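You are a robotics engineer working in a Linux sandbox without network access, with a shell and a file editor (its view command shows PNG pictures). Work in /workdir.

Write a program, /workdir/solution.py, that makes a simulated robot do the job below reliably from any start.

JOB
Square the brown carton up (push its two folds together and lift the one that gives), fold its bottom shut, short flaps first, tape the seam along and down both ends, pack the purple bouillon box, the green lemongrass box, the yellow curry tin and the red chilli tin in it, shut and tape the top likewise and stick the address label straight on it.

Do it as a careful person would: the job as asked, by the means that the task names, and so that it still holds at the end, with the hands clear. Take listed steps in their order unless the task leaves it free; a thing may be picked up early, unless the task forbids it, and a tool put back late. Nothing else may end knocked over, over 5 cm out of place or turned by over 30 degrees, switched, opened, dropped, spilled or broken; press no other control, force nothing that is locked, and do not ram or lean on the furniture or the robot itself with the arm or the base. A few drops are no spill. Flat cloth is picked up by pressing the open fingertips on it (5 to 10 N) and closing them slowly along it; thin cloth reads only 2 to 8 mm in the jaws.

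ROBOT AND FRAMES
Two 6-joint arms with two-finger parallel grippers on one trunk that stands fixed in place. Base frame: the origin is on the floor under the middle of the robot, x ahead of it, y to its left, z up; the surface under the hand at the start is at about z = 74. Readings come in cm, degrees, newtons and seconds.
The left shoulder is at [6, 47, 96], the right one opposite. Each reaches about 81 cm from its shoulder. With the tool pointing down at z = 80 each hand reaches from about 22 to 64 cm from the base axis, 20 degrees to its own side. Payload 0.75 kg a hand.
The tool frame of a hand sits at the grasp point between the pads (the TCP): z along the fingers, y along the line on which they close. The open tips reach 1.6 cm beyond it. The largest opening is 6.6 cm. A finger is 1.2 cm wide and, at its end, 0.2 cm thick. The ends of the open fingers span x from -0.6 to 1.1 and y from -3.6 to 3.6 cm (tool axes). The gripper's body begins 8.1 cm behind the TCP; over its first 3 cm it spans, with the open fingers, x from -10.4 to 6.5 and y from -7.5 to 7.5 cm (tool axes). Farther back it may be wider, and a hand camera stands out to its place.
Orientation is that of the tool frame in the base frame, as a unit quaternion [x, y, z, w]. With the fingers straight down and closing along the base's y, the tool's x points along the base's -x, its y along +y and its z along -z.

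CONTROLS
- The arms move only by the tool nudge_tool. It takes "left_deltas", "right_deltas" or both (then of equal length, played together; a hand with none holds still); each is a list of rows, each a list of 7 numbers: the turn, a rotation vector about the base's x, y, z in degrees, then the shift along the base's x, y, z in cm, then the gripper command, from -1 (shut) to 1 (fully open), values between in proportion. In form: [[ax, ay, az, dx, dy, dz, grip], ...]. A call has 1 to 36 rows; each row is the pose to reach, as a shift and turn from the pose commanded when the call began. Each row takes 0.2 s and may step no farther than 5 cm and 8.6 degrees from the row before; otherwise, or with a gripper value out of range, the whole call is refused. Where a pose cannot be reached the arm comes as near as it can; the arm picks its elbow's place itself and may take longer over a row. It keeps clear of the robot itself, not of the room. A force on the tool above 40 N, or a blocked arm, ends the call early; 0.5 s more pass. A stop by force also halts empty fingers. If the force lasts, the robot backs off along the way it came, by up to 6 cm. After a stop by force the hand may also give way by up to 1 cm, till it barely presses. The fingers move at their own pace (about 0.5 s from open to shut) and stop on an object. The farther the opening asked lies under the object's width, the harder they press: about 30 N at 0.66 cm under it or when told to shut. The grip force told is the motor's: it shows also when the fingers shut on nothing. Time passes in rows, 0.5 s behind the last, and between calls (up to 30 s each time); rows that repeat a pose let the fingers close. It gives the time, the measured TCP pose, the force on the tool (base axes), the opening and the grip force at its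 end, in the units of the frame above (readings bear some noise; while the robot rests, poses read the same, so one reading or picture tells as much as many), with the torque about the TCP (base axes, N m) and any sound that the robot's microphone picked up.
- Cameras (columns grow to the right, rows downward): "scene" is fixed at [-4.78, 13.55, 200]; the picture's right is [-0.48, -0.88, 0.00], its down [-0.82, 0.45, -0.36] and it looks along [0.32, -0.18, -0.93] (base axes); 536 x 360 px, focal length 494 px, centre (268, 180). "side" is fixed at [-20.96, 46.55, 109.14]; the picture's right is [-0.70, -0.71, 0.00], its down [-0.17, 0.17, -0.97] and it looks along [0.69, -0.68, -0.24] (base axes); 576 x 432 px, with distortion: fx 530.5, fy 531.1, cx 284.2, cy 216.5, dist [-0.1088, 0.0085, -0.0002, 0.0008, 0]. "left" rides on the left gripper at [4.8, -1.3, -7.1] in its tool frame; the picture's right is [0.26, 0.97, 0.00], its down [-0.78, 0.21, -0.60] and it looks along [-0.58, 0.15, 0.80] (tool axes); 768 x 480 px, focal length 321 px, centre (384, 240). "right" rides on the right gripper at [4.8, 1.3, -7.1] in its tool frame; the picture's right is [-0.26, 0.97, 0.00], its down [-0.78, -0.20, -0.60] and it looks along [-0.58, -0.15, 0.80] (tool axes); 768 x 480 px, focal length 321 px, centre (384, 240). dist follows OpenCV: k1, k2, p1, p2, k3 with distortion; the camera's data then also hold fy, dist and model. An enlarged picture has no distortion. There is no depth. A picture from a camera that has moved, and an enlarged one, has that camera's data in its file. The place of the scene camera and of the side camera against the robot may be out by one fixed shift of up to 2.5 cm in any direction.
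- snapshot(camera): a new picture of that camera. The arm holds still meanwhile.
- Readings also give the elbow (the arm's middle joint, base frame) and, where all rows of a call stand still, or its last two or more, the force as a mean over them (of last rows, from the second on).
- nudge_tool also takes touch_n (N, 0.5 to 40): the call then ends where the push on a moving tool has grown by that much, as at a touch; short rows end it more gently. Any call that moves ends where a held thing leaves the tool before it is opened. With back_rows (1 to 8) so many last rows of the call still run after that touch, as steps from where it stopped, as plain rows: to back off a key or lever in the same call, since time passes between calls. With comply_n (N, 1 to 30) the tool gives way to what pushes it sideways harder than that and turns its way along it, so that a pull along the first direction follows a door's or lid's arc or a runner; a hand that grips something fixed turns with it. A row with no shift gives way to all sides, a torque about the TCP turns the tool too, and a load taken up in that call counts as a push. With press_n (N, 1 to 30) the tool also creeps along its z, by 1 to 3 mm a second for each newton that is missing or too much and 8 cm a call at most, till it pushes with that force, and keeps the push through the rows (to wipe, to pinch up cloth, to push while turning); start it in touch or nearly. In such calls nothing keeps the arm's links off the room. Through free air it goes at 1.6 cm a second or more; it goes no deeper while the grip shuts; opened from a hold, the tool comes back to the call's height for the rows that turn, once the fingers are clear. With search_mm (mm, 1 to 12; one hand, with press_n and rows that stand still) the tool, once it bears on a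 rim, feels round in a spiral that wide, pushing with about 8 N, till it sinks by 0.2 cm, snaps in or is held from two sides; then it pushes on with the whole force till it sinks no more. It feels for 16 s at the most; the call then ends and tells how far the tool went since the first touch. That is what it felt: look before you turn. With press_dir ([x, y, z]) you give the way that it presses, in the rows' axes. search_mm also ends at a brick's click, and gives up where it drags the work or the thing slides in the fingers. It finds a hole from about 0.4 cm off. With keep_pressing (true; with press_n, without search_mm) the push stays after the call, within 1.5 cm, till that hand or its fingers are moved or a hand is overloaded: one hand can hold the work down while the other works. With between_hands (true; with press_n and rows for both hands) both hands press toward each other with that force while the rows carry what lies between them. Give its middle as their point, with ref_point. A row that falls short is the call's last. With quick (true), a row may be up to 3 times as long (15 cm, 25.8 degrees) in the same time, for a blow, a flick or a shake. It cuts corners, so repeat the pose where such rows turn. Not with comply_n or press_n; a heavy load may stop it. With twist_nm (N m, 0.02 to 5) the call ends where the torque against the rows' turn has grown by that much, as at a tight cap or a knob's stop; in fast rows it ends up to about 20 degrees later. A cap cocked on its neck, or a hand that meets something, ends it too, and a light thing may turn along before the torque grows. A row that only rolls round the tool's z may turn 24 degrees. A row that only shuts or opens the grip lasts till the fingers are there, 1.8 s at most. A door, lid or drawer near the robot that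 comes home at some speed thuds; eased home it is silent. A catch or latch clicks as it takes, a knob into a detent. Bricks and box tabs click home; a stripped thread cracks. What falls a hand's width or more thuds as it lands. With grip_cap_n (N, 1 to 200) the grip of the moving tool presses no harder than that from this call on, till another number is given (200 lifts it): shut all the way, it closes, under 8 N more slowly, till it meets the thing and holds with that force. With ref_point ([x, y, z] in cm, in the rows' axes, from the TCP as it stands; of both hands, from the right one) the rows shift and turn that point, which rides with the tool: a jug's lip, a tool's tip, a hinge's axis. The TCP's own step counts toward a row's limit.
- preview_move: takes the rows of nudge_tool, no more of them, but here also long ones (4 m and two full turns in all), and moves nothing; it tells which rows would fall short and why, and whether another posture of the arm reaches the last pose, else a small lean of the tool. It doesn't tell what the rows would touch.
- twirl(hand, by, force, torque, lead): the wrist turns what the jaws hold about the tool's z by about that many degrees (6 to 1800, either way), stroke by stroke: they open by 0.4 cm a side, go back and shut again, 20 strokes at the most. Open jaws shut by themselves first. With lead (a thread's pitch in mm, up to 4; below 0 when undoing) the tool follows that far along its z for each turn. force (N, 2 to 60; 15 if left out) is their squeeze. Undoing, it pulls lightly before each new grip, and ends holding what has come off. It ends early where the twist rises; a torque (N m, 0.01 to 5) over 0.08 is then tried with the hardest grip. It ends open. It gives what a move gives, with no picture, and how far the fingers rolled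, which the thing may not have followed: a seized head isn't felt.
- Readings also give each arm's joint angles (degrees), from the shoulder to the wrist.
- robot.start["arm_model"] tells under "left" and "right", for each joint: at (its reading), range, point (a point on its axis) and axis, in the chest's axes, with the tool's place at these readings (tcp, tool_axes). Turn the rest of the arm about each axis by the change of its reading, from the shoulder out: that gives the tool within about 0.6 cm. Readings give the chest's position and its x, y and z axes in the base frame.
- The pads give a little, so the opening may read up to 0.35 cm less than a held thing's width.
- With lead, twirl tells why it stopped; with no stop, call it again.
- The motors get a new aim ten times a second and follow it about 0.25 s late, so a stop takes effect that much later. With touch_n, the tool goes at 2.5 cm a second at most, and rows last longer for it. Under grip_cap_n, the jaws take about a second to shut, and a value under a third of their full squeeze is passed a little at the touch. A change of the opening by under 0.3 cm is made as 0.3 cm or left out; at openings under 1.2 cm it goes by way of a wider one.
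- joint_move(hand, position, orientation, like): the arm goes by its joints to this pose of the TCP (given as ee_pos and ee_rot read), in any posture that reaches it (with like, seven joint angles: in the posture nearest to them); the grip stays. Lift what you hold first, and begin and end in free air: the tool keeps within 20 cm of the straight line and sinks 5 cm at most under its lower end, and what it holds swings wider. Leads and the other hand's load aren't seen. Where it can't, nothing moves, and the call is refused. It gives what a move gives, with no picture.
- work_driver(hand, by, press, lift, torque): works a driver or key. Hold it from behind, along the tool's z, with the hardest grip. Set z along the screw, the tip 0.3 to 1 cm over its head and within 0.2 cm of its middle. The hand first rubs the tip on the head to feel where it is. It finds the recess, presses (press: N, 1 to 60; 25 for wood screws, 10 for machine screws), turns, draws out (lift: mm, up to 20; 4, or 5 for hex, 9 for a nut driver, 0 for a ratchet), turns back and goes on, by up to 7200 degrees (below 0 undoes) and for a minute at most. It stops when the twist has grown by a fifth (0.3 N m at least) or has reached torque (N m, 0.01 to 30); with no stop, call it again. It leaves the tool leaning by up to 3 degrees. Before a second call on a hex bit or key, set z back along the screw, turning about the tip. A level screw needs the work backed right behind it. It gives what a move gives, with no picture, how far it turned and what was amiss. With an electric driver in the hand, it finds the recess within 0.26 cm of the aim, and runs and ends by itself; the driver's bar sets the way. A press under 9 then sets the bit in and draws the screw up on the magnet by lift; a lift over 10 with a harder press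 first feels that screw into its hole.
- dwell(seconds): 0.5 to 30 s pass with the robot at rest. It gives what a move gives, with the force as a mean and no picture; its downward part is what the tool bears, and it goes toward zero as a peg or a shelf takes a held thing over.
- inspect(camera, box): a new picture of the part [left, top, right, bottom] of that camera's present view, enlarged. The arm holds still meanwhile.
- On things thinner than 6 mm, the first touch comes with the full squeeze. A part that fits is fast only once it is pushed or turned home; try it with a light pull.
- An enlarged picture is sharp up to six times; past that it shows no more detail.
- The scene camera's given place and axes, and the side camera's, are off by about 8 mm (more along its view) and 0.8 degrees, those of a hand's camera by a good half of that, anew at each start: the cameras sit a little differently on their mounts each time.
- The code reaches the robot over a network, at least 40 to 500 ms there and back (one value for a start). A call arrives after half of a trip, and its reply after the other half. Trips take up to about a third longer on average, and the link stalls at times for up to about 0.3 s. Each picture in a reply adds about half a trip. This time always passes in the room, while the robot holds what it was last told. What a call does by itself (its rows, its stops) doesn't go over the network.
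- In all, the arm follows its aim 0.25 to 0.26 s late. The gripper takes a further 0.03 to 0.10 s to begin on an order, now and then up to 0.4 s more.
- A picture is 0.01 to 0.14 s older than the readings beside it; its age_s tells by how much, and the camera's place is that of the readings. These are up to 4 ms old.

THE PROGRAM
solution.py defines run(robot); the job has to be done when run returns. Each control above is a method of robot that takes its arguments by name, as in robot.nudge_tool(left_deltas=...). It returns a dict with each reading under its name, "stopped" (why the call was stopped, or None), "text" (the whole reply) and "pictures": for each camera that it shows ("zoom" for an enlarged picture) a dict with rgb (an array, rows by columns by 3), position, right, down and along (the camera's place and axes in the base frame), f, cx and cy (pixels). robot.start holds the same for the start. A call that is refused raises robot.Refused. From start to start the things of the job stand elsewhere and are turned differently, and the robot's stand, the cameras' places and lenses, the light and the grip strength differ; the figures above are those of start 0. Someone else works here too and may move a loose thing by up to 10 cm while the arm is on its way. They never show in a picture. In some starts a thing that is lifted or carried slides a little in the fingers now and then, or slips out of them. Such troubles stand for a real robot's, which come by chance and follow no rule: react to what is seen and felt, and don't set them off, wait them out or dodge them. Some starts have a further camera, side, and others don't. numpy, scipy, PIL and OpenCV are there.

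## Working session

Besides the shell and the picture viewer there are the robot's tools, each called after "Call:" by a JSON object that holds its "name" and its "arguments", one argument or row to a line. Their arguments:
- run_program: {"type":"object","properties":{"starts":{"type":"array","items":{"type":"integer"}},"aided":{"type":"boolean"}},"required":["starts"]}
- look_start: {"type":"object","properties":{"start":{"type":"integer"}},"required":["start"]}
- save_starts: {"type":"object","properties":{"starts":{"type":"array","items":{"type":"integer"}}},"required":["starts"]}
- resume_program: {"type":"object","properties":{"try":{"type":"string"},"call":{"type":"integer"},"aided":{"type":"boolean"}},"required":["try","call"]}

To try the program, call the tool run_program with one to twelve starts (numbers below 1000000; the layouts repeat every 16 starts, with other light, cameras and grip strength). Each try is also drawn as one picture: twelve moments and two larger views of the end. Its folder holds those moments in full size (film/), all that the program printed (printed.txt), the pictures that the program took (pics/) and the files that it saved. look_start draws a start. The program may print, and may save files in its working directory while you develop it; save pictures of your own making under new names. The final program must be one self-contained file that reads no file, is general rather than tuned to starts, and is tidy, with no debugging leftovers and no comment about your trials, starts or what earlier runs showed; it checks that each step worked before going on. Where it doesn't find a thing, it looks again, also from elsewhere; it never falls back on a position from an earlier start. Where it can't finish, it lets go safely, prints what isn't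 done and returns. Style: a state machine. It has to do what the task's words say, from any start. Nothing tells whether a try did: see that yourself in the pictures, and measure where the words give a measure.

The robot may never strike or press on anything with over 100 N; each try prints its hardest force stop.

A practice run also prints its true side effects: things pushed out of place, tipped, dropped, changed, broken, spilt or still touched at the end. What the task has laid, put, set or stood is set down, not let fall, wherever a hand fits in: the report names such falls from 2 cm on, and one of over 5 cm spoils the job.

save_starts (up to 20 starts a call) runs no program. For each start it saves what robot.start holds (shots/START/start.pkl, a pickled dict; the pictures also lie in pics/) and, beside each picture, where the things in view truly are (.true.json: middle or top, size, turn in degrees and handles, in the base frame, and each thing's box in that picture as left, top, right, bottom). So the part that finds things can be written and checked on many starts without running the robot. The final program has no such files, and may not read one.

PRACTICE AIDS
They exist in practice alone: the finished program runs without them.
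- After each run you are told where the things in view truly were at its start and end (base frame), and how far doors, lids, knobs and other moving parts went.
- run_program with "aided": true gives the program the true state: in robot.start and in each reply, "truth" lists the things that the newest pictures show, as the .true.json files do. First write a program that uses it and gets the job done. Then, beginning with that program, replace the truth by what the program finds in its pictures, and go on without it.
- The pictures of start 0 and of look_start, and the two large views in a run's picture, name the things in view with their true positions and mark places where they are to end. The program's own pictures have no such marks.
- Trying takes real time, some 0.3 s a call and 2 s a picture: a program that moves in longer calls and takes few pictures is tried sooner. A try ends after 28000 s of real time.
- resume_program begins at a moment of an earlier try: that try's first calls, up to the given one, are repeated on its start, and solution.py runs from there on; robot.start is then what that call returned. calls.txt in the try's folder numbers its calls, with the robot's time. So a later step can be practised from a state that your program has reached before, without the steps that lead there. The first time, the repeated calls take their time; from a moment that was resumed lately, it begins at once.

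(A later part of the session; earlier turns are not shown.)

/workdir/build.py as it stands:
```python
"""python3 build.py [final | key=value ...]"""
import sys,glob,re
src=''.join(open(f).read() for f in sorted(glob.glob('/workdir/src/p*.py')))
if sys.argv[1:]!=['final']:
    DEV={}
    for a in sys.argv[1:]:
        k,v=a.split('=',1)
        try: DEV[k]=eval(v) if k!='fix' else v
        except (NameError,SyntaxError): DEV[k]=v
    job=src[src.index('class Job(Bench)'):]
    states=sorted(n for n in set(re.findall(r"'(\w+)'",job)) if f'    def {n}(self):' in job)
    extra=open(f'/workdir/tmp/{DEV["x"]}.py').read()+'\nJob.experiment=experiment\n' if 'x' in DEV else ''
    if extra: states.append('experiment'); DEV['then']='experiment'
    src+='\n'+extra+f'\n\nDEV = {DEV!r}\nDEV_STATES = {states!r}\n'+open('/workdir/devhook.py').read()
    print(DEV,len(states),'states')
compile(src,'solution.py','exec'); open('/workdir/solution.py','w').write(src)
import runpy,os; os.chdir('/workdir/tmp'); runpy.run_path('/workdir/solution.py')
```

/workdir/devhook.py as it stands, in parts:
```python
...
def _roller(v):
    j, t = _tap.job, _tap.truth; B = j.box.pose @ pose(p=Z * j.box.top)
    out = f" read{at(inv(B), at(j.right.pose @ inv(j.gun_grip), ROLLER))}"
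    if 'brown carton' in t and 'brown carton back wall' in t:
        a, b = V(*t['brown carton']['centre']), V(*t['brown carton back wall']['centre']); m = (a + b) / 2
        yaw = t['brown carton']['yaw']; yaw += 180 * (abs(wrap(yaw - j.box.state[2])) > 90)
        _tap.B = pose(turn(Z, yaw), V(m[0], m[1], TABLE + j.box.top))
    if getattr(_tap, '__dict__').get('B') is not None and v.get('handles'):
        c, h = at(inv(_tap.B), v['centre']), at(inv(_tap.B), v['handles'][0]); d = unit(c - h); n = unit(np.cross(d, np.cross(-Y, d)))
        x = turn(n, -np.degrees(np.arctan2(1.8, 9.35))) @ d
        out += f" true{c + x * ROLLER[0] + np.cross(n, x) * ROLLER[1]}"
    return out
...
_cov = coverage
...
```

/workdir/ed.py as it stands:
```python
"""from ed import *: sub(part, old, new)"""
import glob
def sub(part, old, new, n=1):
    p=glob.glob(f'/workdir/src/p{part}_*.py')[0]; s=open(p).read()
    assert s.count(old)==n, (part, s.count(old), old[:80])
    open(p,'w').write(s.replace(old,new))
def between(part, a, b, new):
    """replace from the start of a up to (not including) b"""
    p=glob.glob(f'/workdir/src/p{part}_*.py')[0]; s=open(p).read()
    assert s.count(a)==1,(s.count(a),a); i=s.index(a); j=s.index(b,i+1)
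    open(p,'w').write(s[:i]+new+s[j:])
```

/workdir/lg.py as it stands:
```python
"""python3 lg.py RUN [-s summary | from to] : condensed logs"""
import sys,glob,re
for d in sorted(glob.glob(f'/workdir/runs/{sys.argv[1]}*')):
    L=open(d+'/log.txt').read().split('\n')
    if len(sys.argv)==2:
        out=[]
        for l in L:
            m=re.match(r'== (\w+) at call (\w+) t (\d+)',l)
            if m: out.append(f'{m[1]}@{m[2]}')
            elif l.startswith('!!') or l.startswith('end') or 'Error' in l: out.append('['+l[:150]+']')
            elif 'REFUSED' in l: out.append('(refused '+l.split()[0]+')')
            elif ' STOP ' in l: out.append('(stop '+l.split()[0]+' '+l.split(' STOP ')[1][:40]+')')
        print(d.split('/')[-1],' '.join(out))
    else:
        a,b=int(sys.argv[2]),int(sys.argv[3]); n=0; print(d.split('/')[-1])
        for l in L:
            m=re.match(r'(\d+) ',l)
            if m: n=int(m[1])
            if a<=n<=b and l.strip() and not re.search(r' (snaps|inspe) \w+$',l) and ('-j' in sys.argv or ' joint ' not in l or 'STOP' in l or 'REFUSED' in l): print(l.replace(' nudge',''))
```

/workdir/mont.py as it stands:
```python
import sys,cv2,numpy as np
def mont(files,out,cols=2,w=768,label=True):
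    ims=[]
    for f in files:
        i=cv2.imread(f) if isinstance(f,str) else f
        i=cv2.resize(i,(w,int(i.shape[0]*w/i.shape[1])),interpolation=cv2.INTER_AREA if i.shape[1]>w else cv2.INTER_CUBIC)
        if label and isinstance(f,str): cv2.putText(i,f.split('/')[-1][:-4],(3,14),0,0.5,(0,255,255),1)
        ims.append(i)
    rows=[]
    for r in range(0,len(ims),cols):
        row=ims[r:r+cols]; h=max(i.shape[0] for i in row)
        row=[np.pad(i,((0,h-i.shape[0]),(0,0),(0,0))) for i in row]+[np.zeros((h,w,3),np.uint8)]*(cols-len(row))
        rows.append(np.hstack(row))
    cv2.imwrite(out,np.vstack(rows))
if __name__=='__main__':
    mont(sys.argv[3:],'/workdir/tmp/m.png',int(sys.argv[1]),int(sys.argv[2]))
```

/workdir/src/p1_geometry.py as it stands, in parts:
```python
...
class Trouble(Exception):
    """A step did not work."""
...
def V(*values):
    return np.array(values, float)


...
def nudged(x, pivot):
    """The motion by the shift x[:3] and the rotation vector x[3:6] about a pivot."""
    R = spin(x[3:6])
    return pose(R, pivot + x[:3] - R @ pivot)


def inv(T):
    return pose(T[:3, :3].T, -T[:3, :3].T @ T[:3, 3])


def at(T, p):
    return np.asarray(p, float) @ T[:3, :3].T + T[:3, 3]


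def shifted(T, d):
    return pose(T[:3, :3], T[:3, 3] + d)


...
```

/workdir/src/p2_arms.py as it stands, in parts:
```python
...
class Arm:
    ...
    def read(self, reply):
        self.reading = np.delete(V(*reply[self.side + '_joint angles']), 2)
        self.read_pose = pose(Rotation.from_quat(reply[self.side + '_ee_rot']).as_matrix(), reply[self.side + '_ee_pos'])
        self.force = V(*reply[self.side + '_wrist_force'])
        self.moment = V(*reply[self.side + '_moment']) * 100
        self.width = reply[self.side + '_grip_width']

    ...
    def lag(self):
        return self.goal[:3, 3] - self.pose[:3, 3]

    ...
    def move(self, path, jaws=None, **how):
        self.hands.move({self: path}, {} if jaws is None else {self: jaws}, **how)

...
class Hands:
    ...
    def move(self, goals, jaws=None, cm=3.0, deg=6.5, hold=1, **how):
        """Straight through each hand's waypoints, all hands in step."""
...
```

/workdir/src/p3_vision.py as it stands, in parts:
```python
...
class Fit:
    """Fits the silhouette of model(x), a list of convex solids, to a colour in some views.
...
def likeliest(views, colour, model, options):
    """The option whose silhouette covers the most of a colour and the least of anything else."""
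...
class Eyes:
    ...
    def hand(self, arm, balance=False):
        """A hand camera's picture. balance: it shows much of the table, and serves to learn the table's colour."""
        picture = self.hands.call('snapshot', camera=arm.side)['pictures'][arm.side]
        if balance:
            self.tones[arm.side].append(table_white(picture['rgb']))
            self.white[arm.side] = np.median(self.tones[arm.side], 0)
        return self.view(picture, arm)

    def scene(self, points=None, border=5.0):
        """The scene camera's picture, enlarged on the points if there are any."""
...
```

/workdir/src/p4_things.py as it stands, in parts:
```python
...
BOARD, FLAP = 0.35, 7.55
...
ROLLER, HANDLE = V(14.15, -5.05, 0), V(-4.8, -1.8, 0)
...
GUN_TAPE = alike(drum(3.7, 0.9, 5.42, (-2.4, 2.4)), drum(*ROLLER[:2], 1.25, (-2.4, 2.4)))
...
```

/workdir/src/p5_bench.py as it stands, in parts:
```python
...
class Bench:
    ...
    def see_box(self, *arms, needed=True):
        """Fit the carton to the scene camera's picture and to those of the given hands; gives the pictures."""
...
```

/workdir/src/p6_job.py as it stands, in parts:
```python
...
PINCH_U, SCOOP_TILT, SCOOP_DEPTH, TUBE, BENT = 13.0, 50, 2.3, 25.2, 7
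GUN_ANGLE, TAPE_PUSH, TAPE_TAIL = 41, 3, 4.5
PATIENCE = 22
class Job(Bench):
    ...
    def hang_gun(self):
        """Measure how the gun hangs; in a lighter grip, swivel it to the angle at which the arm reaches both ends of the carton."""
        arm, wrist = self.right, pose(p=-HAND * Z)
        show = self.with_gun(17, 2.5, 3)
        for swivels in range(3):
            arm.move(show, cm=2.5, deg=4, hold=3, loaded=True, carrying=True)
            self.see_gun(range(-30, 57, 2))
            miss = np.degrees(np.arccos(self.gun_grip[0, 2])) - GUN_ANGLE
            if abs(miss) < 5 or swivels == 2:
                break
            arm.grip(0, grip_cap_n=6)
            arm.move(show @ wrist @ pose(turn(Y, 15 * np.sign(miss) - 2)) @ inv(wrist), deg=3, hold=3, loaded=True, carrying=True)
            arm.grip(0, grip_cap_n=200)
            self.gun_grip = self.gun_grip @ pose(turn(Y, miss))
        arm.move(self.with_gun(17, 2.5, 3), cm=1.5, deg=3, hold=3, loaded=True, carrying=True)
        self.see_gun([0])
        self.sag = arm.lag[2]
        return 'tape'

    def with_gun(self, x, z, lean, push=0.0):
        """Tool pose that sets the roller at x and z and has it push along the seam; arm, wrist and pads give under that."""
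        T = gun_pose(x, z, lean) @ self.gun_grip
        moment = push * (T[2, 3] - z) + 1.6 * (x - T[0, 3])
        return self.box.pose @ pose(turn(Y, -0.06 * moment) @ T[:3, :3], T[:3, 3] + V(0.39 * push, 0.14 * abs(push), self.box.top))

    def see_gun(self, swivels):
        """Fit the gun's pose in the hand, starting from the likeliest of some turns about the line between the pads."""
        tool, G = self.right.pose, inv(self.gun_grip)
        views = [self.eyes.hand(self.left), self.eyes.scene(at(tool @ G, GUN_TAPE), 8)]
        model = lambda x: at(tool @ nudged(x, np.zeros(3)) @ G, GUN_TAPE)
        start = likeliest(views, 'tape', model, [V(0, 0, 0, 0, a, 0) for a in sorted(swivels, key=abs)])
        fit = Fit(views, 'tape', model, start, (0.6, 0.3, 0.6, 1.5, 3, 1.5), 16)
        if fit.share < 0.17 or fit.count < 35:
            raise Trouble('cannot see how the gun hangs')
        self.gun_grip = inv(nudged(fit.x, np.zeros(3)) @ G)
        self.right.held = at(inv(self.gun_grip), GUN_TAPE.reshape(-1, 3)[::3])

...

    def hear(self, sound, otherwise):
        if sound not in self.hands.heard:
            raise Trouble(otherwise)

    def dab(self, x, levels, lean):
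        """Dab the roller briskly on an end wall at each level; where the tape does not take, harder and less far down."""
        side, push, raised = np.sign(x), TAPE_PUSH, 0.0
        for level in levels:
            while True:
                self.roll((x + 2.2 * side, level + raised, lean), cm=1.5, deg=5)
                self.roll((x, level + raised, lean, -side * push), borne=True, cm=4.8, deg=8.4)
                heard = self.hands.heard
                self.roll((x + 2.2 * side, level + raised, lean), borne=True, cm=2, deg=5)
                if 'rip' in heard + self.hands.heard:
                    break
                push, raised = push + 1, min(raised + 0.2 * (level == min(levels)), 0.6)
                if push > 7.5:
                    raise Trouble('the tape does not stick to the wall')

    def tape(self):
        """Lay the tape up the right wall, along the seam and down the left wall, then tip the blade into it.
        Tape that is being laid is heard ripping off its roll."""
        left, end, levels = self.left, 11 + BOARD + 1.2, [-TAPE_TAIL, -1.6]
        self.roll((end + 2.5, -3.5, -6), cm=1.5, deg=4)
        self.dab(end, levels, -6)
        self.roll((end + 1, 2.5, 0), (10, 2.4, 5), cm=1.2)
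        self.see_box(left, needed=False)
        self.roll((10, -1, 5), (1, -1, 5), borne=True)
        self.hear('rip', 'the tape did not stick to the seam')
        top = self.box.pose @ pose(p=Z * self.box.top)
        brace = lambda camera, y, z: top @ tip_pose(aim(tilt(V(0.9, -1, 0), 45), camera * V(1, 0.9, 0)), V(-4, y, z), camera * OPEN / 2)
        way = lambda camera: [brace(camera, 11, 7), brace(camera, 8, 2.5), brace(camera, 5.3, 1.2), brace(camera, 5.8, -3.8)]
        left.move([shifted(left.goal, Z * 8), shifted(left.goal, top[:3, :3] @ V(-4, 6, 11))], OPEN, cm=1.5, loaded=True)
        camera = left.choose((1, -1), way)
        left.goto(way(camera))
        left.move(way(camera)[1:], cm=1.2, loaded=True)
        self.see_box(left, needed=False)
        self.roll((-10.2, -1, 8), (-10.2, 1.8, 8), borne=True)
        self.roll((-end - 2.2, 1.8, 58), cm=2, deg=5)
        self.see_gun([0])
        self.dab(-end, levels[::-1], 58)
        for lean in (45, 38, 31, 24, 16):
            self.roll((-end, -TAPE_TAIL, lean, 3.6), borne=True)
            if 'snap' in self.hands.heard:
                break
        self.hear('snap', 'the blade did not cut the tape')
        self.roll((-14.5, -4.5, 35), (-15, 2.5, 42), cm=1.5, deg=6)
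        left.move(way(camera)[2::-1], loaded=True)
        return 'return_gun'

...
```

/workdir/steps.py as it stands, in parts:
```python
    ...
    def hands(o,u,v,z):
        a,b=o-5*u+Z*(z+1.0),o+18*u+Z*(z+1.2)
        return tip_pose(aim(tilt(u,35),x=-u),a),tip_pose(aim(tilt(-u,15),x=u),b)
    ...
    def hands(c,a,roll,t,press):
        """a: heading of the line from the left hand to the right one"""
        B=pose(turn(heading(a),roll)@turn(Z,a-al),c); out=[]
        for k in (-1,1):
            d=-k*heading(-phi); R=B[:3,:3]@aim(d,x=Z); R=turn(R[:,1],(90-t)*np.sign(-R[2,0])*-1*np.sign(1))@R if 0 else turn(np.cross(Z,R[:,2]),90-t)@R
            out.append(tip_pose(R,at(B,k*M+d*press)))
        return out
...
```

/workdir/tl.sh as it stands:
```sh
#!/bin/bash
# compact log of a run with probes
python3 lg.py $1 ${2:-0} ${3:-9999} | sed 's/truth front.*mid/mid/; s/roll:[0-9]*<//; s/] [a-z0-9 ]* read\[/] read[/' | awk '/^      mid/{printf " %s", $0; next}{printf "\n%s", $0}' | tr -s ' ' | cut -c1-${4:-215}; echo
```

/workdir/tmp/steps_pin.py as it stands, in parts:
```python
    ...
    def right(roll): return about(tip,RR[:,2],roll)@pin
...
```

View /workdir/tmp/m.png

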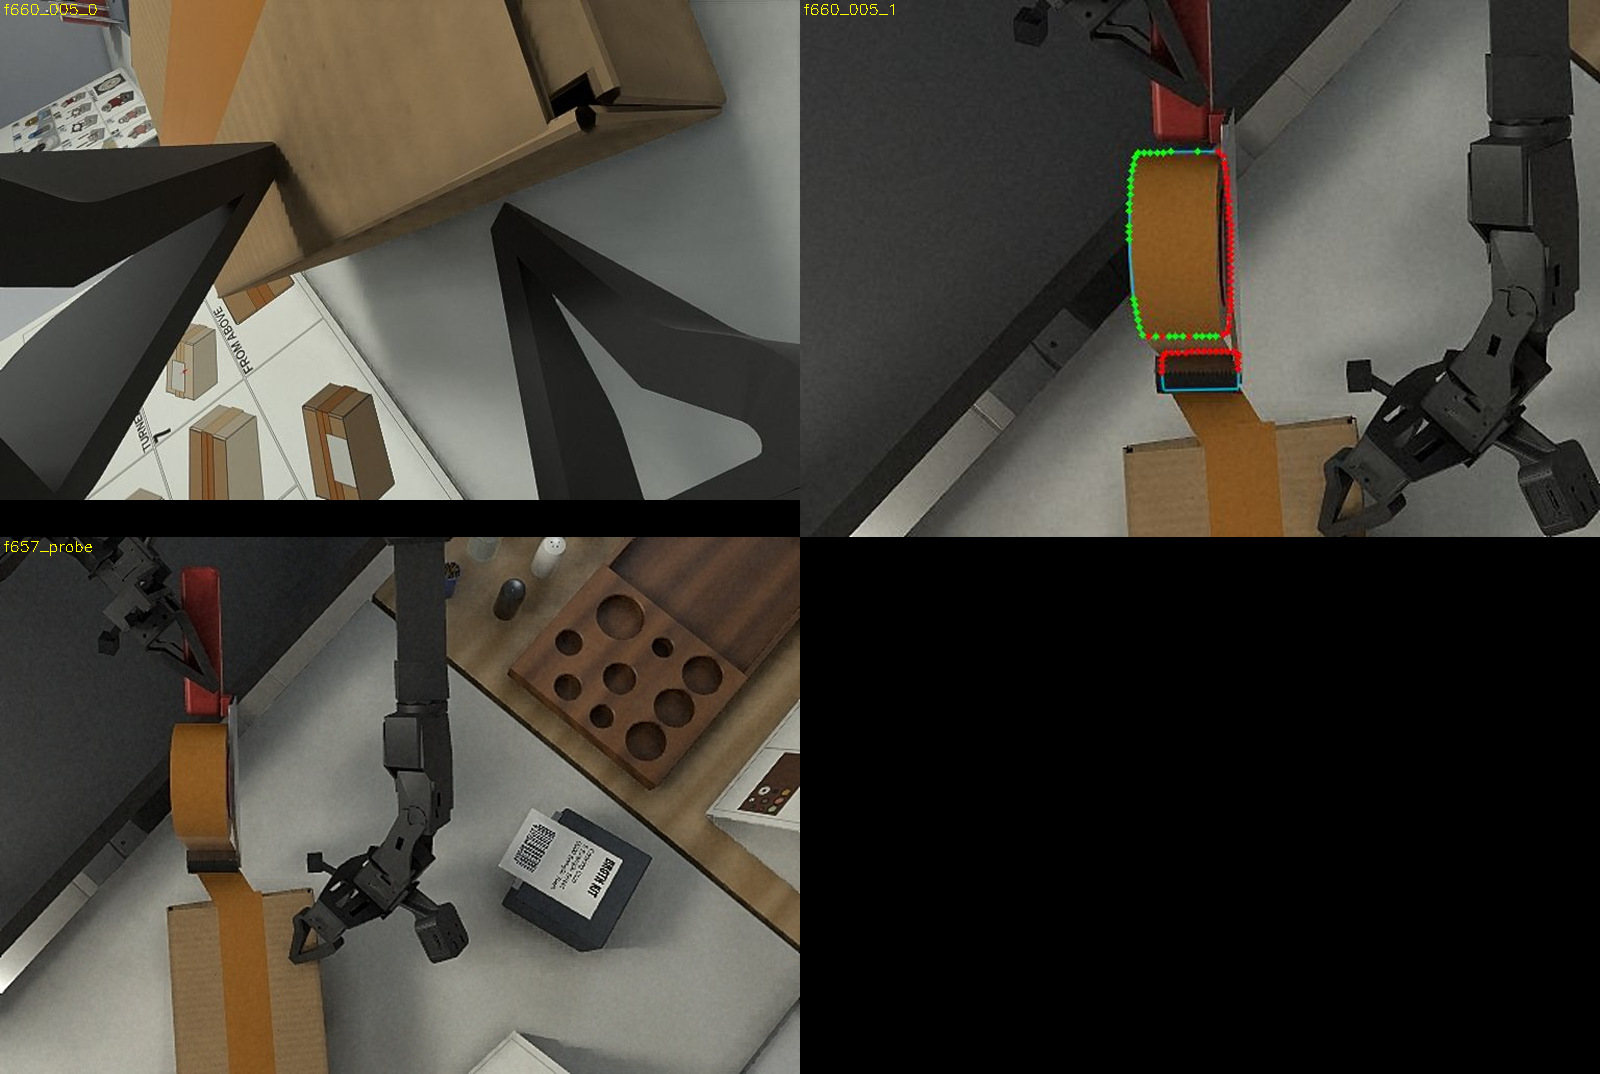

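```bash
cd /workdir && python3 - <<'EOF'
from ed import *
between(6,'    def see_gun(self','    def hear(self','''    def see_gun(self, swivels=(0, -3, 3)):
        """Fit the gun's pose in the hand, starting from the likeliest of some turns about the line between the pads; tells whether it is seen."""
        tool, G = self.right.pose, inv(self.gun_grip)
        views = [self.eyes.hand(self.left), self.eyes.scene(at(tool @ G, GUN_TAPE), 8)]
        model = lambda x: at(tool @ nudged(x, np.zeros(3)) @ G, GUN_TAPE)
        start = likeliest(views, 'tape', model, [V(0, 0, 0, 0, a, 0) for a in sorted(swivels, key=abs)])
        fit = Fit(views, 'tape', model, start, (0.4, 0.3, 0.4, 1.5, 3, 1.5), 16)
        seen = fit.share > 0.17 and fit.count > 20
        if seen:
            self.gun_grip = inv(nudged(fit.x, np.zeros(3)) @ G)
            self.right.held = at(inv(self.gun_grip), GUN_TAPE.reshape(-1, 3)[::3])
        return seen

    def roll(self, *waypoints, borne=False, cm=0.6, deg=3):
        """Move the roller through places given as for with_gun; unless the carton bears it, note how far it trails."""
        arm, roller = self.right, at(inv(self.gun_grip), ROLLER)
        arm.move([shifted(self.with_gun(*w), self.sag) for w in waypoints], cm=cm, deg=deg, loaded=True, carrying=True)
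        if not borne:
            self.sag = at(arm.goal, roller) - at(arm.pose, roller)

''')
sub(6,'''            self.see_gun(range(-30, 57, 2))
''','''            if not self.see_gun(range(-30, 57, 2)):
                raise Trouble('cannot see how the gun hangs')
''')
sub(6,'''        arm.move(self.with_gun(17, 2.5, 3), cm=1.5, deg=3, hold=3, loaded=True, carrying=True)
        self.see_gun([0])
        self.sag = arm.lag[2]
''','''        self.sag = np.zeros(3)
        self.roll((17, 2.5, 3), cm=1.5)
        self.see_gun()
''')
sub(6,'''                    raise Trouble('the tape does not stick to the wall')

''','''                    raise Trouble('the tape does not stick to the wall')
                self.see_gun()

''')
sub(6,"        self.see_gun([0])\n","        self.see_gun()\n")
sub(6,'''(10, 2.4, 5), cm=1.2)
        self.see_box(left, needed=False)
''','''(10, 2.4, 5), cm=1.2)
        self.see_box(left, needed=False)
        self.see_gun()
''')
sub(6,"TAPE_TAIL = 41, 3, 4.5","TAPE_TAIL = 41, 4.5, 4.5")
sub(6,"if push > 7.5:","if push > 8.5:")
s=open('devhook.py').read()
s=s.replace("if getattr(_tap, '__dict__').get('B') is not None and v.get('handles'):","if _tap.__dict__.get('B') is not None and v.get('handles'):")
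open('devhook.py','w').write(s)
EOF
python3 build.py stop=stick_label troubles=0 "probe=('tape',)" src=105_start51 call=615 state=hang_gun "fix=job.box.known={0,1,2,3};job.box.flaps[:]=90"
```

```text
{'stop': 'stick_label', 'troubles': 0, 'probe': ('tape',), 'src': '105_start51', 'call': 615, 'state': 'hang_gun', 'fix': 'job.box.known={0,1,2,3};job.box.flaps[:]=90'} 19 states
```

Call:
{"name": "resume_program", "arguments": {
  "try": "105_start51",
  "call": 615,
  "aided": true
}}

```text
start 51: the program ran to its end; ended at 1345 s after 85 calls; force stops 0; side effects: none; picture: runs/113_start51/film.png
truly, at the start (base frame, cm): brown carton middle [37.2, -6.6, 74.2], turned -88.0 degrees; purple bouillon box middle [46.4, 21.8, 75.6], turned 165.0 degrees; brown carton inside top [32.7, -6.7, 81.8], turned -88.0 degrees; green lemongrass box middle [31.7, 21.8, 75.7], turned -159.0 degrees; yellow curry tin middle [35.4, 10.9, 75.9], turned 41.0 degrees; red chilli tin middle [56.0, -1.8, 75.8], turned 156.0 degrees; address label middle [58.0, 18.8, 81.5], turned -80.0 degrees; blue toothpick holder middle [26.2, 38.5, 76.9], turned -90.0 degrees; black pepper shaker middle [33.4, 41.5, 76.8], turned -90.0 degrees; brown carton left bottom flap middle [28.6, -3.3, 74.8], turned to 0.0 degrees (shut 90.0, open 0.0); brown carton front bottom flap middle [28.3, -6.8, 74.2], turned to 0.0 degrees (shut 90.0, open 0.0); brown carton back bottom flap middle [28.8, -21.8, 75.1], turned to 0.0 degrees (shut 90.0, open 0.0); label feeder middle [60.5, 19.2, 77.7], turned -80.0 degrees; brown carton left wall middle [37.1, -3.0, 74.8], turned to 2.0 degrees (shut 90.0, open 0.0); brown carton back wall middle [37.7, -21.5, 75.1], turned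 to 178.0 degrees (shut 90.0, open 0.0); small sherry glass middle [26.2, 45.5, 76.8], turned -90.0 degrees
truly, at the end (base frame, cm): brown carton middle [47.9, -9.1, 79.2], turned -43.0 degrees; address label middle [58.0, 18.8, 81.5], turned -80.0 degrees; wooden leg middle [36.1, -69.4, 78.0], turned -90.0 degrees; wooden leg middle [36.1, -63.8, 78.0], turned -90.0 degrees; wooden leg middle [36.1, -75.0, 78.0], turned -90.0 degrees; wooden leg middle [36.1, -58.2, 78.0], turned -90.0 degrees; green dip pot middle [26.2, 62.2, 75.8], turned -90.0 degrees; thumb nut middle [29.1, -67.5, 74.6], turned -90.0 degrees; thumb nut middle [29.1, -61.9, 74.6], turned -90.0 degrees; snuffer lid middle [27.1, -75.4, 75.1], turned -90.0 degrees; broth cup lid middle [33.4, 58.0, 75.4], turned -90.0 degrees; thumb nut middle [35.6, -80.7, 74.6], turned -90.0 degrees; thumb nut middle [29.1, -56.3, 74.6], turned -90.0 degrees; yellow dip pot middle [26.2, 53.5, 75.8], turned -90.0 degrees; brass flame cover middle [28.1, -83.8, 74.9], turned -90.0 degrees; white salt shaker middle [33.4, 49.0, 76.8], turned -90.0 degrees
truly, parts that move: brown carton left bottom flap turns from 90 (shut) to 0 (open) degrees: 0 at the start, 0 to 89.7 on the way, 89.7 at the end; brown carton front bottom flap turns from 90 (shut) to 0 (open) degrees: 0 at the start, 0 to 90 on the way, 90 at the end; brown carton back bottom flap turns from 90 (shut) to 0 (open) degrees: 0 at the start, 0 to 90 on the way, 90 at the end; brown carton left wall turns from 90 (shut) to 0 (open) degrees: 2 at the start, 2 to 87.5 on the way, 87.5 at the end; brown carton back wall turns from 90 (shut) to 0 (open) degrees: 178 at the start, 92.5 to 178 on the way, 92.5 at the end; brown carton left top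 flap turns from 90 (shut) to 0 (open) degrees: 90.7 at the start, 90.4 to 90.9 on the way, 90.4 at the end; brown carton front top flap turns from 90 (shut) to 0 (open) degrees: 90.4 at the start, 90.3 to 90.4 on the way, 90.3 at the end; brown carton back top flap turns from 90 (shut) to 0 (open) degrees: 90.4 at the start, 90.3 to 90.4 on the way, 90.3 at the end
check_tape the tape does not cover the seam and both ends
```

```bash
cd /workdir && sed -i 's/sed .s\/truth front.\*mid\/mid\/;/sed '"'"'s\/truth front.*mid\/mid\/; s\/truth front.*read\/mid read\/;/' tl.sh; ./tl.sh 113_start51 0 9999 215 | sed -n 5,90p; cd runs/113_start51; python3 ../../mont.py 3 660 $(ls f*_cov.jpg) $(ls f*_00[4-8]_1.jpg)
```

```text
616 1199s hang_gun:1692 R7 tip[57.6 -26.8 104.2] lag[0.2 -0.1 0.9] a1 F[-9 -2 -6] w2.19
 fit 618_001 tape share 0.50 n 113 x[0.7 -0.6 0.9 -1.6 -2.8 0.2] sd 0.14 roll [59.3 -29.9 95.9] roller [55.2 -25.9 85.3] | gun [58.0, -29.0, 99.8] 2.0 t92
619 1203s hang_gun:1703 R3 tip[57.1 -26.4 105.4] lag[0.2 0 0.7] a1 F[2 0 -9] w2.19
 fit 621_002 tape share 0.54 n 121 x[0. -0.2 -0. 0.2 0.1 1.2] sd 0.11 roll [58.7 -30.2 97.2] roller [54.5 -26.4 86.6] | gun [57.4, -28.8, 101.2] -56.0 t89
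== tape at call 619 t 1203 cpu 1
622 1206s tape:1757 R5 tip[58.2 -26.8 99.3] lag[0.2 -0 0.9] a1 F[-1 0 -2] w2.19 M[-3 0 -3] mid read[15. -0.1 -3.7]
624 1209s tape:1758 R2 tip[57.9 -26.4 98.6] lag[0.3 -0.1 0.9] a1 F[1 0 -1] w2.19 M[-15 13 8] mid read[14.5 -0. -4.4]
626 1211s tape:1758 R2 tip[56.3 -24.9 98.9] lag[-0.5 1.5 0.5] a3 F[14 0 -3] w2.24 M[-13 -66 20] | heard: rip mid read[11.5 0.1 -3.9]
628 1214s tape:1758 R4 tip[58 -26.7 98.6] lag[0.3 0.1 0.8] a2 F[-9 -2 -5] w2.19 M[3 20 5] mid read[14.7 -0.2 -4.4]
630 1216s tape:1758 R3 tip[58.1 -26.8 101.6] lag[0.2 0.2 0.7] a1 F[2 1 -8] w2.19 M[16 -17 -13] mid read[14.9 -0.1 -1.4]
632 1218s tape:1758 R2 tip[56 -24.7 101.6] lag[-0.4 1.6 0.6] a3 F[14 -0 -3] w2.27 M[-13 -69 19] | heard: rip mid read[11.2 0. -1.2]
634 1221s tape:1758 R4 tip[57.8 -26.5 101.3] lag[0.4 0.2 0.9] a2 F[-8 -2 -6] w2.19 M[-1 20 6] mid read[14.3 -0.2 -1.7]
636 1225s tape:1759 R11 tip[51.7 -20.7 106 ] lag[0.3 0.1 0.7] a1 F[10 4 -1] w2.19 M[-12 28 6] mid read[9.6 0.1 2.5]
 fit 639_003 card share 0.62 n 220 x[42.4 -14.9 -42.9 93.6 90. 90. 90. 90. 90. 90. 89.9 90. ] sd 0.06 mid[42.3 -14.7 79.2] b90 f90 l91 r93 sq87
 fit 641_004 tape share 0.49 n 93 x[0.1 -0. 0.1 0.2 0.4 -0. ] sd 0.25 roll [53.6 -24.8 97.9] roller [49.6 -21.6 87. ] | gun [52.2, -23.3, 101.6] -53.0 t89
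642 1235s tape:1762 R22 tip[45.5 -15.1 104.8] lag[0 0.4 -1.3] a2 F[6 3 6] w2.19 M[-15 8 1] | heard: rip, rip, rip, rip mid read[1.8 0.9 1. ]
644 1239s tape:1767 L13 tip[39.8 -3.9 92.5] lag[0 0.1 -0.1] a0 F[4 -8 -3] w6.59 mid read[1.8 0.9 1. ]
647 1247s tape:1770 L13 tip[43.7 -6.8 81.8] lag[-0.2 1.2 -3.2] a3 F[-11 13 22] w6.59 mid read[1.7 0.9 1. ]
 fit 650_005 card share 0.66 n 188 x[42.8 -15.5 -42.9 93.6 90. 90. 90. 90. 90. 90. 89.9 90. ] sd 0.04 mid[42.7 -15.2 79.2] b90 f90 l91 r93 sq87
651 1256s tape:1772 R26 tip[36.8 -7.3 106 ] lag[0.2 0.2 0.2] a1 F[0 0 -8] w2.19 M[27 11 10] | heard: rip, rip, rip, rip mid read[-10. 0.2 2.2]
653 1260s tape:1773 R12 tip[22.4 5.9 98.1] lag[0.5 0 1.1] a2 F[-0 -11 -3] w2.19 M[-4 57 14] mid read[-14.7 0.1 1.3]
 fit 656_006 tape share 0.58 n 50 x[0.2 0.1 -0.4 -2.7 3.9 -2.6] sd 0.31 roll [27.2 -1.8 96.6] roller [30.5 -6.5 86. ] | gun [24.7, 1.3, 97.1] -46.0 t88
657 1264s tape:1775 R3 tip[23.2 5.7 95.9] lag[0.4 0.1 1 ] a1 F[-1 1 -2] w2.19 M[-7 29 -24] mid read[-14.1 -0.2 -0.9]
659 1267s tape:1775 R2 tip[25 4.5 95.6] lag[1.8 -0.5 1 ] a3 F[-5 14 -7] w2.35 M[-27 97 -24] | heard: rip mid read[-11.5 0.7 -0.8]
661 1269s tape:1775 R4 tip[23.2 6.2 95.6] lag[0.3 -0 1 ] a1 F[0 -10 -3] w2.32 M[10 39 23] mid read[-14.5 0.4 -1.2]
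663 1272s tape:1775 R3 tip[23.1 6 92.7] lag[0.4 0.2 1 ] a1 F[-0 0 -1] w2.32 M[-10 29 -26] mid read[-14.4 0. -4.1]
665 1274s tape:1775 R2 tip[25.4 4.2 92.6] lag[1.3 -0.2 1.1] a3 F[-3 14 -10] w2.40 M[-21 91 -23] | heard: snap, rip mid read[-11.2 0.7 -3.8]
667 1277s tape:1775 R4 tip[23.1 6.1 92.7] lag[0.3 0.1 0.9] a1 F[0 -9 -4] w2.40 M[12 44 19] mid read[-14.4 0.3 -4.1]
669 1281s tape:1777 R14 tip[27.8 2.2 96 ] lag[0.9 -0.2 0.7] a2 F[-1 12 -7] w2.40 M[-6 36 -20] mid read[-10.8 0.7 -3.3]
671 1284s tape:1777 R6 tip[29.1 0.9 97.3] lag[1 -0.2 0.6] a2 F[-1 12 -6] w2.40 M[-4 33 -19] | heard: snap mid read[-10.8 0.7 -3.3]
673 1288s tape:1781 R8 tip[25.7 3.6 103.1] lag[0.4 0.1 1.1] a2 F[0 -7 -4] w2.40 M[-2 40 0] mid read[-15. -0. 2.5]
675 1291s tape:1782 L6 tip[46.9 -1.7 89 ] lag[0.1 -0.1 0.4] a0 F[1 -1 -5] w6.59 mid read[-15. -0. 2.5]
== return_gun at call 675 t 1291 cpu 2
679 1304s lay_gun:1795<return_gun:1806 R36 tip[43.8 -42.3 115 ] lag[-0.1 -0.1 0.4] a1 F[-5 1 -9] w2.21
680 1308s lay_gun:1795<return_gun:1806 R11 tip[37.3 -44.5 98.7] lag[0.3 -0.1 -0.3] a0 F[8 1 -2] w2.21
681 1313s lay_gun:1796<return_gun:1806 R21 tip[33.4 -44.3 75.6] lag[0.3 0 -0 ] a0 F[-5 0 2] w2.19
682 1315s lay_gun:1798<return_gun:1806 R2 tip[33.4 -44.3 75.6] lag[0.2 0.1 0 ] a0 F[-0 -0 -1] w6.59
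683 1317s lay_gun:1799<return_gun:1806 R5 tip[33.8 -44.3 87 ] lag[-0.1 0.1 -0.4] a1 F[0 0 -5] w6.59
 fit 686_007 red share 0.90 n 123 x[39.3 -43. -5. ] sd 0.05
== check_tape at call 684 t 1321 cpu 2
 fit 687_008 card share 0.90 n 209 x[43. -15.1 -42.6 92.7 90. 90. 90. 90. 90. 90. 89.9 90. ] sd 0.04
 truth front[47.9 -9.1 79.2] yaw -43.0 tilt 90 
 coverage 1.0
689 1326s check_tape:1817 L1 tip[32.9 68.9 105.1] lag[0.1 0.1 -0.1] a0 F[-0 -0 -4] w6.59 R1 tip[32.6 -69.4 104.4] lag[0 0 -0.3] a0 F[4 -3 0] w6.59 M[-5 -20 0]
 coverage 0.75
 coverage 1.0
 check_tape:1824
 truth front[47.9 -9.1 79.2] yaw -43.0 tilt 90 
!! check_tape the tape does not cover the seam and both ends
stopped
end t 1342 cpu 2
```

View /workdir/tmp/m.png

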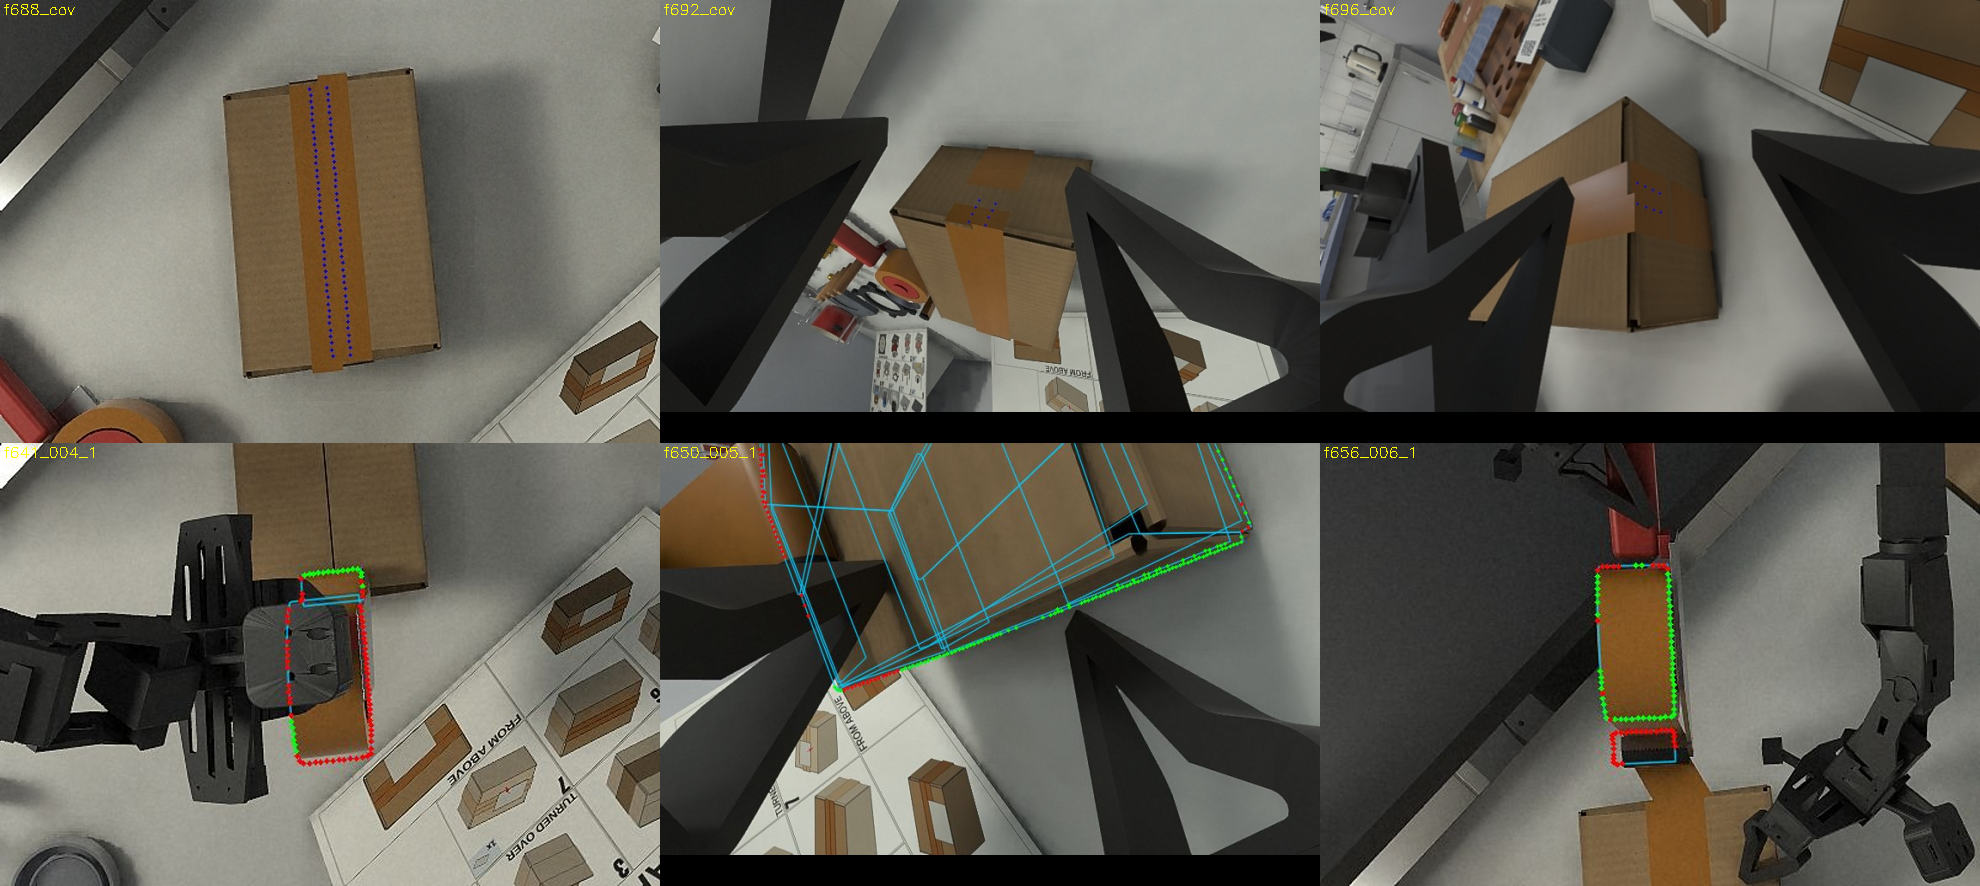

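```bash
cd /workdir && python3 - <<'EOF'
import cv2, numpy as np
a=cv2.imread('runs/113_start51/f692_cov.jpg')[150:310,250:520]
b=cv2.imread('runs/113_start51/f696_cov.jpg')[140:300,280:550]
import glob
c=[cv2.imread(p) for p in sorted(glob.glob('runs/106_start51/f*_cov.jpg'))]
im=np.vstack([np.hstack([a,b]),np.hstack([c[1][150:310,250:520],c[2][140:300,280:550]])])
cv2.imwrite('tmp/m.png',cv2.resize(im,None,fx=3,fy=3,interpolation=cv2.INTER_CUBIC))
EOF
```

```text
(no output)
```

View /workdir/tmp/m.png

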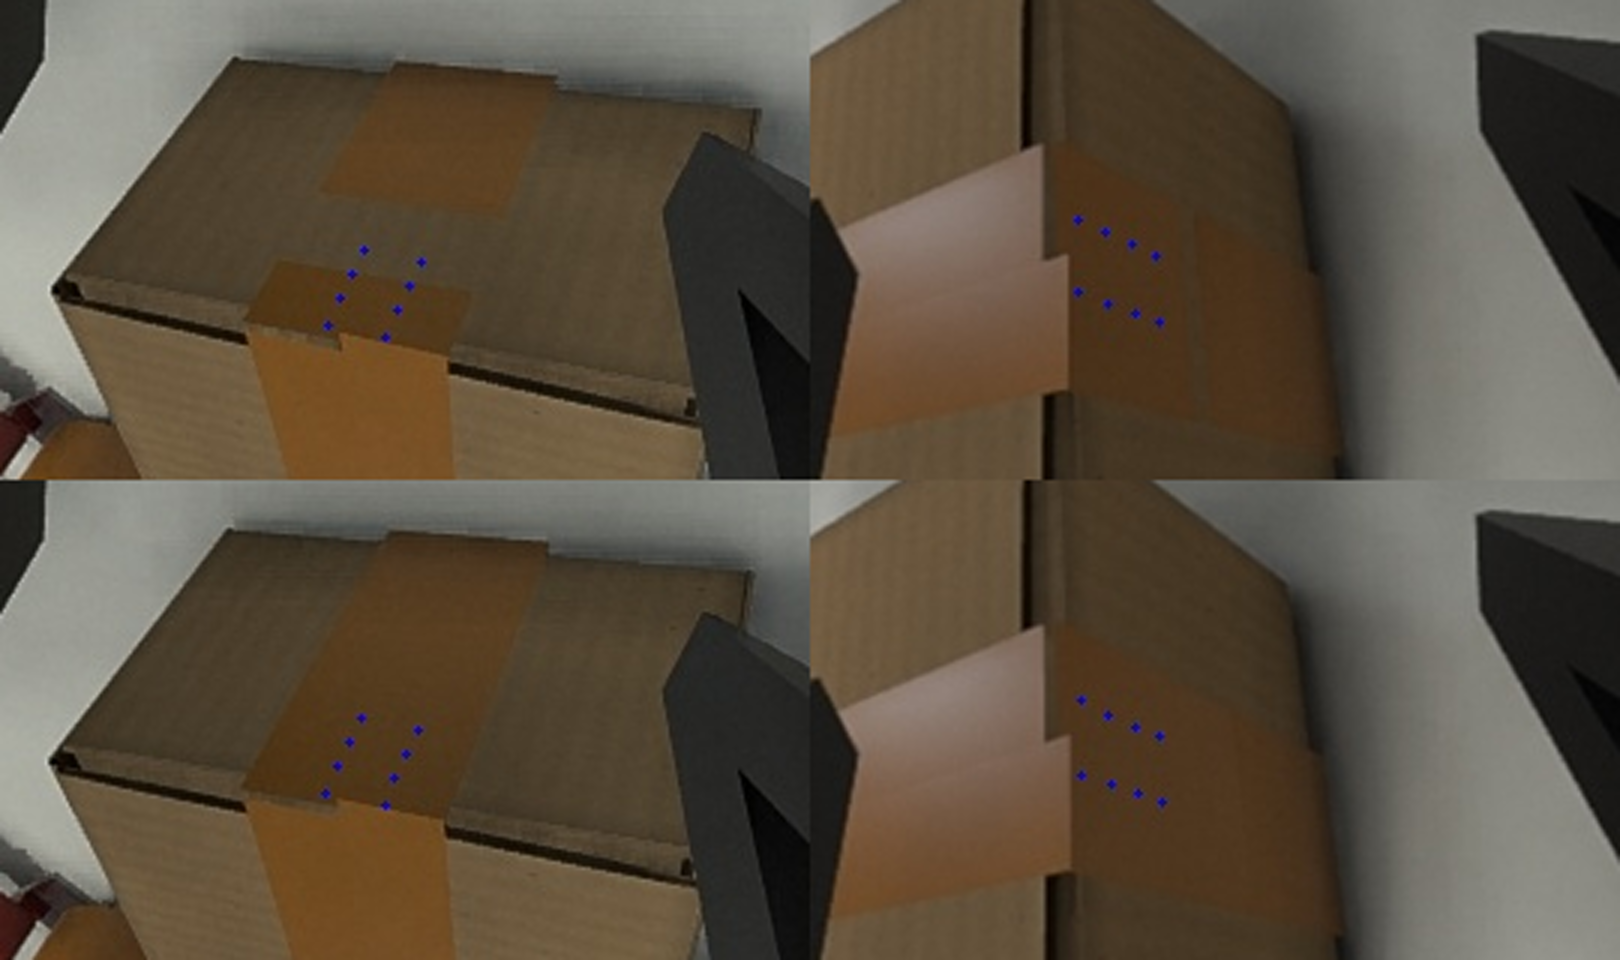

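```bash
cd /workdir && python3 - <<'EOF'
from ed import *
between(6,'    def dab(self','    def tape(self):','''    def dab(self, x, z, lean, push):
        """Tap the roller briskly on an end wall; gives what is heard."""
        side = np.sign(x)
        self.roll((x + 2.2 * side, z, lean), cm=1.5, deg=5)
        self.roll((x, z, lean, -side * push), borne=True, cm=4.8, deg=8.4)
        heard = self.hands.heard
        self.roll((x + 2.2 * side, z, lean), borne=True, cm=2, deg=5)
        return heard + self.hands.heard

    def stick(self, x, levels, lean):
        """Dab at each level until the tape takes: harder, with new aim and, at the lowest, less far down. Gives the last push."""
        push, raised = TAPE_PUSH, 0.0
        for level in levels:
            while 'rip' not in self.dab(x, level + raised, lean, push):
                push, raised = push + 1, min(raised + 0.2 * (level == -TAPE_TAIL), 0.6)
                if push > 8.5:
                    raise Trouble('the tape does not stick to the wall')
                self.see_gun()
        return push

''')
sub(6,"left, end, levels = self.left, 11 + BOARD + 1.2, [-TAPE_TAIL, -1.6]","left, end = self.left, 11 + BOARD + 1.2")
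sub(6,"self.dab(end, levels, -6)","self.stick(end, (-TAPE_TAIL, -1.6), -6)")
sub(6,"        self.dab(-end, levels[::-1], 58)\n","""        push = self.stick(-end, (-0.6, -2.7), 58)
        for z in (0.9 - TAPE_TAIL, -TAPE_TAIL):
            if 'snap' in self.dab(-end, z, 58, push):
                break
""")
sub(6,"self.roll((-10.2, -1, 8), (-10.2, 1.8, 8), borne=True)","self.roll((-10.4, -1, 8), (-10.4, 1.8, 8), borne=True)")
sub(6,"TAPE_TAIL = 41, 4.5, 4.5","TAPE_TAIL = 41, 3.5, 4.5")
sub(6,"lean, 3.6), borne=True)","lean, 3.2), borne=True)")
EOF
python3 build.py stop=stick_label troubles=0 "probe=('tape',)" src=105_start51 call=615 state=hang_gun "fix=job.box.known={0,1,2,3};job.box.flaps[:]=90"
```

```text
{'stop': 'stick_label', 'troubles': 0, 'probe': ('tape',), 'src': '105_start51', 'call': 615, 'state': 'hang_gun', 'fix': 'job.box.known={0,1,2,3};job.box.flaps[:]=90'} 19 states
```

Call:
{"name": "resume_program", "arguments": {
  "try": "105_start51",
  "call": 615,
  "aided": true
}}

```text
start 51: the program ran to its end; ended at 1318 s after 90 calls; force stops 0; side effects: kit carton front top is still touched; kit gun is still touched; picture: runs/114_start51/film.png
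truly, at the start (base frame, cm): brown carton middle [37.2, -6.6, 74.2], turned -88.0 degrees; purple bouillon box middle [46.4, 21.8, 75.6], turned 165.0 degrees; brown carton inside top [32.7, -6.7, 81.8], turned -88.0 degrees; green lemongrass box middle [31.7, 21.8, 75.7], turned -159.0 degrees; yellow curry tin middle [35.4, 10.9, 75.9], turned 41.0 degrees; red chilli tin middle [56.0, -1.8, 75.8], turned 156.0 degrees; address label middle [58.0, 18.8, 81.5], turned -80.0 degrees; blue toothpick holder middle [26.2, 38.5, 76.9], turned -90.0 degrees; black pepper shaker middle [33.4, 41.5, 76.8], turned -90.0 degrees; brown carton left bottom flap middle [28.6, -3.3, 74.8], turned to 0.0 degrees (shut 90.0, open 0.0); brown carton front bottom flap middle [28.3, -6.8, 74.2], turned to 0.0 degrees (shut 90.0, open 0.0); brown carton back bottom flap middle [28.8, -21.8, 75.1], turned to 0.0 degrees (shut 90.0, open 0.0); label feeder middle [60.5, 19.2, 77.7], turned -80.0 degrees; brown carton left wall middle [37.1, -3.0, 74.8], turned to 2.0 degrees (shut 90.0, open 0.0); brown carton back wall middle [37.7, -21.5, 75.1], turned to 178.0 degrees (shut 90.0, open 0.0); small sherry glass middle [26.2, 45.5, 76.8], turned -90.0 degrees
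truly, at the end (base frame, cm): brown carton middle [48.0, -9.4, 79.2], turned -43.0 degrees; address label middle [58.0, 18.8, 81.5], turned -80.0 degrees; brown carton front top flap middle [45.4, -12.3, 84.3], turned to 90.3 degrees (shut 90.0, open 0.0); brown carton left top flap middle [37.7, -10.2, 83.9], turned to 90.6 degrees (shut 90.0, open 0.0); red tape gun middle [25.3, 1.5, 96.5], turned -44.0 degrees; brown carton left wall middle [34.8, -7.8, 79.2], turned to 87.5 degrees (shut 90.0, open 0.0); brown carton front bottom flap middle [45.4, -12.3, 74.2], turned to 90.0 degrees (shut 90.0, open 0.0); brown carton left bottom flap middle [37.7, -10.2, 74.5], turned to 89.7 degrees (shut 90.0, open 0.0); brown carton back top flap middle [40.7, -18.4, 84.3], turned to 90.2 degrees (shut 90.0, open 0.0); brown carton right top flap middle [48.4, -20.4, 83.7], turned to 92.9 degrees (shut 90.0, open 0.0); brown carton back wall middle [38.1, -21.2, 79.2], turned to 92.5 degrees (shut 90.0, open 0.0); brown carton right wall middle [51.3, -22.9, 79.2], turned to 87.5 degrees (shut 90.0, open 0.0); label feeder middle [60.5, 19.2, 77.7], turned -80.0 degrees; leaflet middle [73.8, -19.8, 87.3], turned -97.0 degrees; blue toothpick holder middle [26.2, 38.5, 76.9], turned -90.0 degrees; black pepper shaker middle [33.4, 41.5, 76.8], turned -90.0 degrees
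truly, parts that move: brown carton left bottom flap turns from 90 (shut) to 0 (open) degrees: 0 at the start, 0 to 89.7 on the way, 89.7 at the end; brown carton front bottom flap turns from 90 (shut) to 0 (open) degrees: 0 at the start, 0 to 90 on the way, 90 at the end; brown carton back bottom flap turns from 90 (shut) to 0 (open) degrees: 0 at the start, 0 to 90 on the way, 90 at the end; brown carton left wall turns from 90 (shut) to 0 (open) degrees: 2 at the start, 2 to 87.5 on the way, 87.5 at the end; brown carton back wall turns from 90 (shut) to 0 (open) degrees: 178 at the start, 92.5 to 178 on the way, 92.5 at the end; brown carton left top flap turns from 90 (shut) to 0 (open) degrees: 90.7 at the start, 90.6 to 90.7 on the way, 90.6 at the end; brown carton front top flap turns from 90 (shut) to 0 (open) degrees: 90.4 at the start, 90.3 to 90.4 on the way, 90.3 at the end; brown carton back top flap turns from 90 (shut) to 0 (open) degrees: 90.4 at the start, 90.2 to 90.4 on the way, 90.2 at the end
tape the tape does not stick to the wall
```

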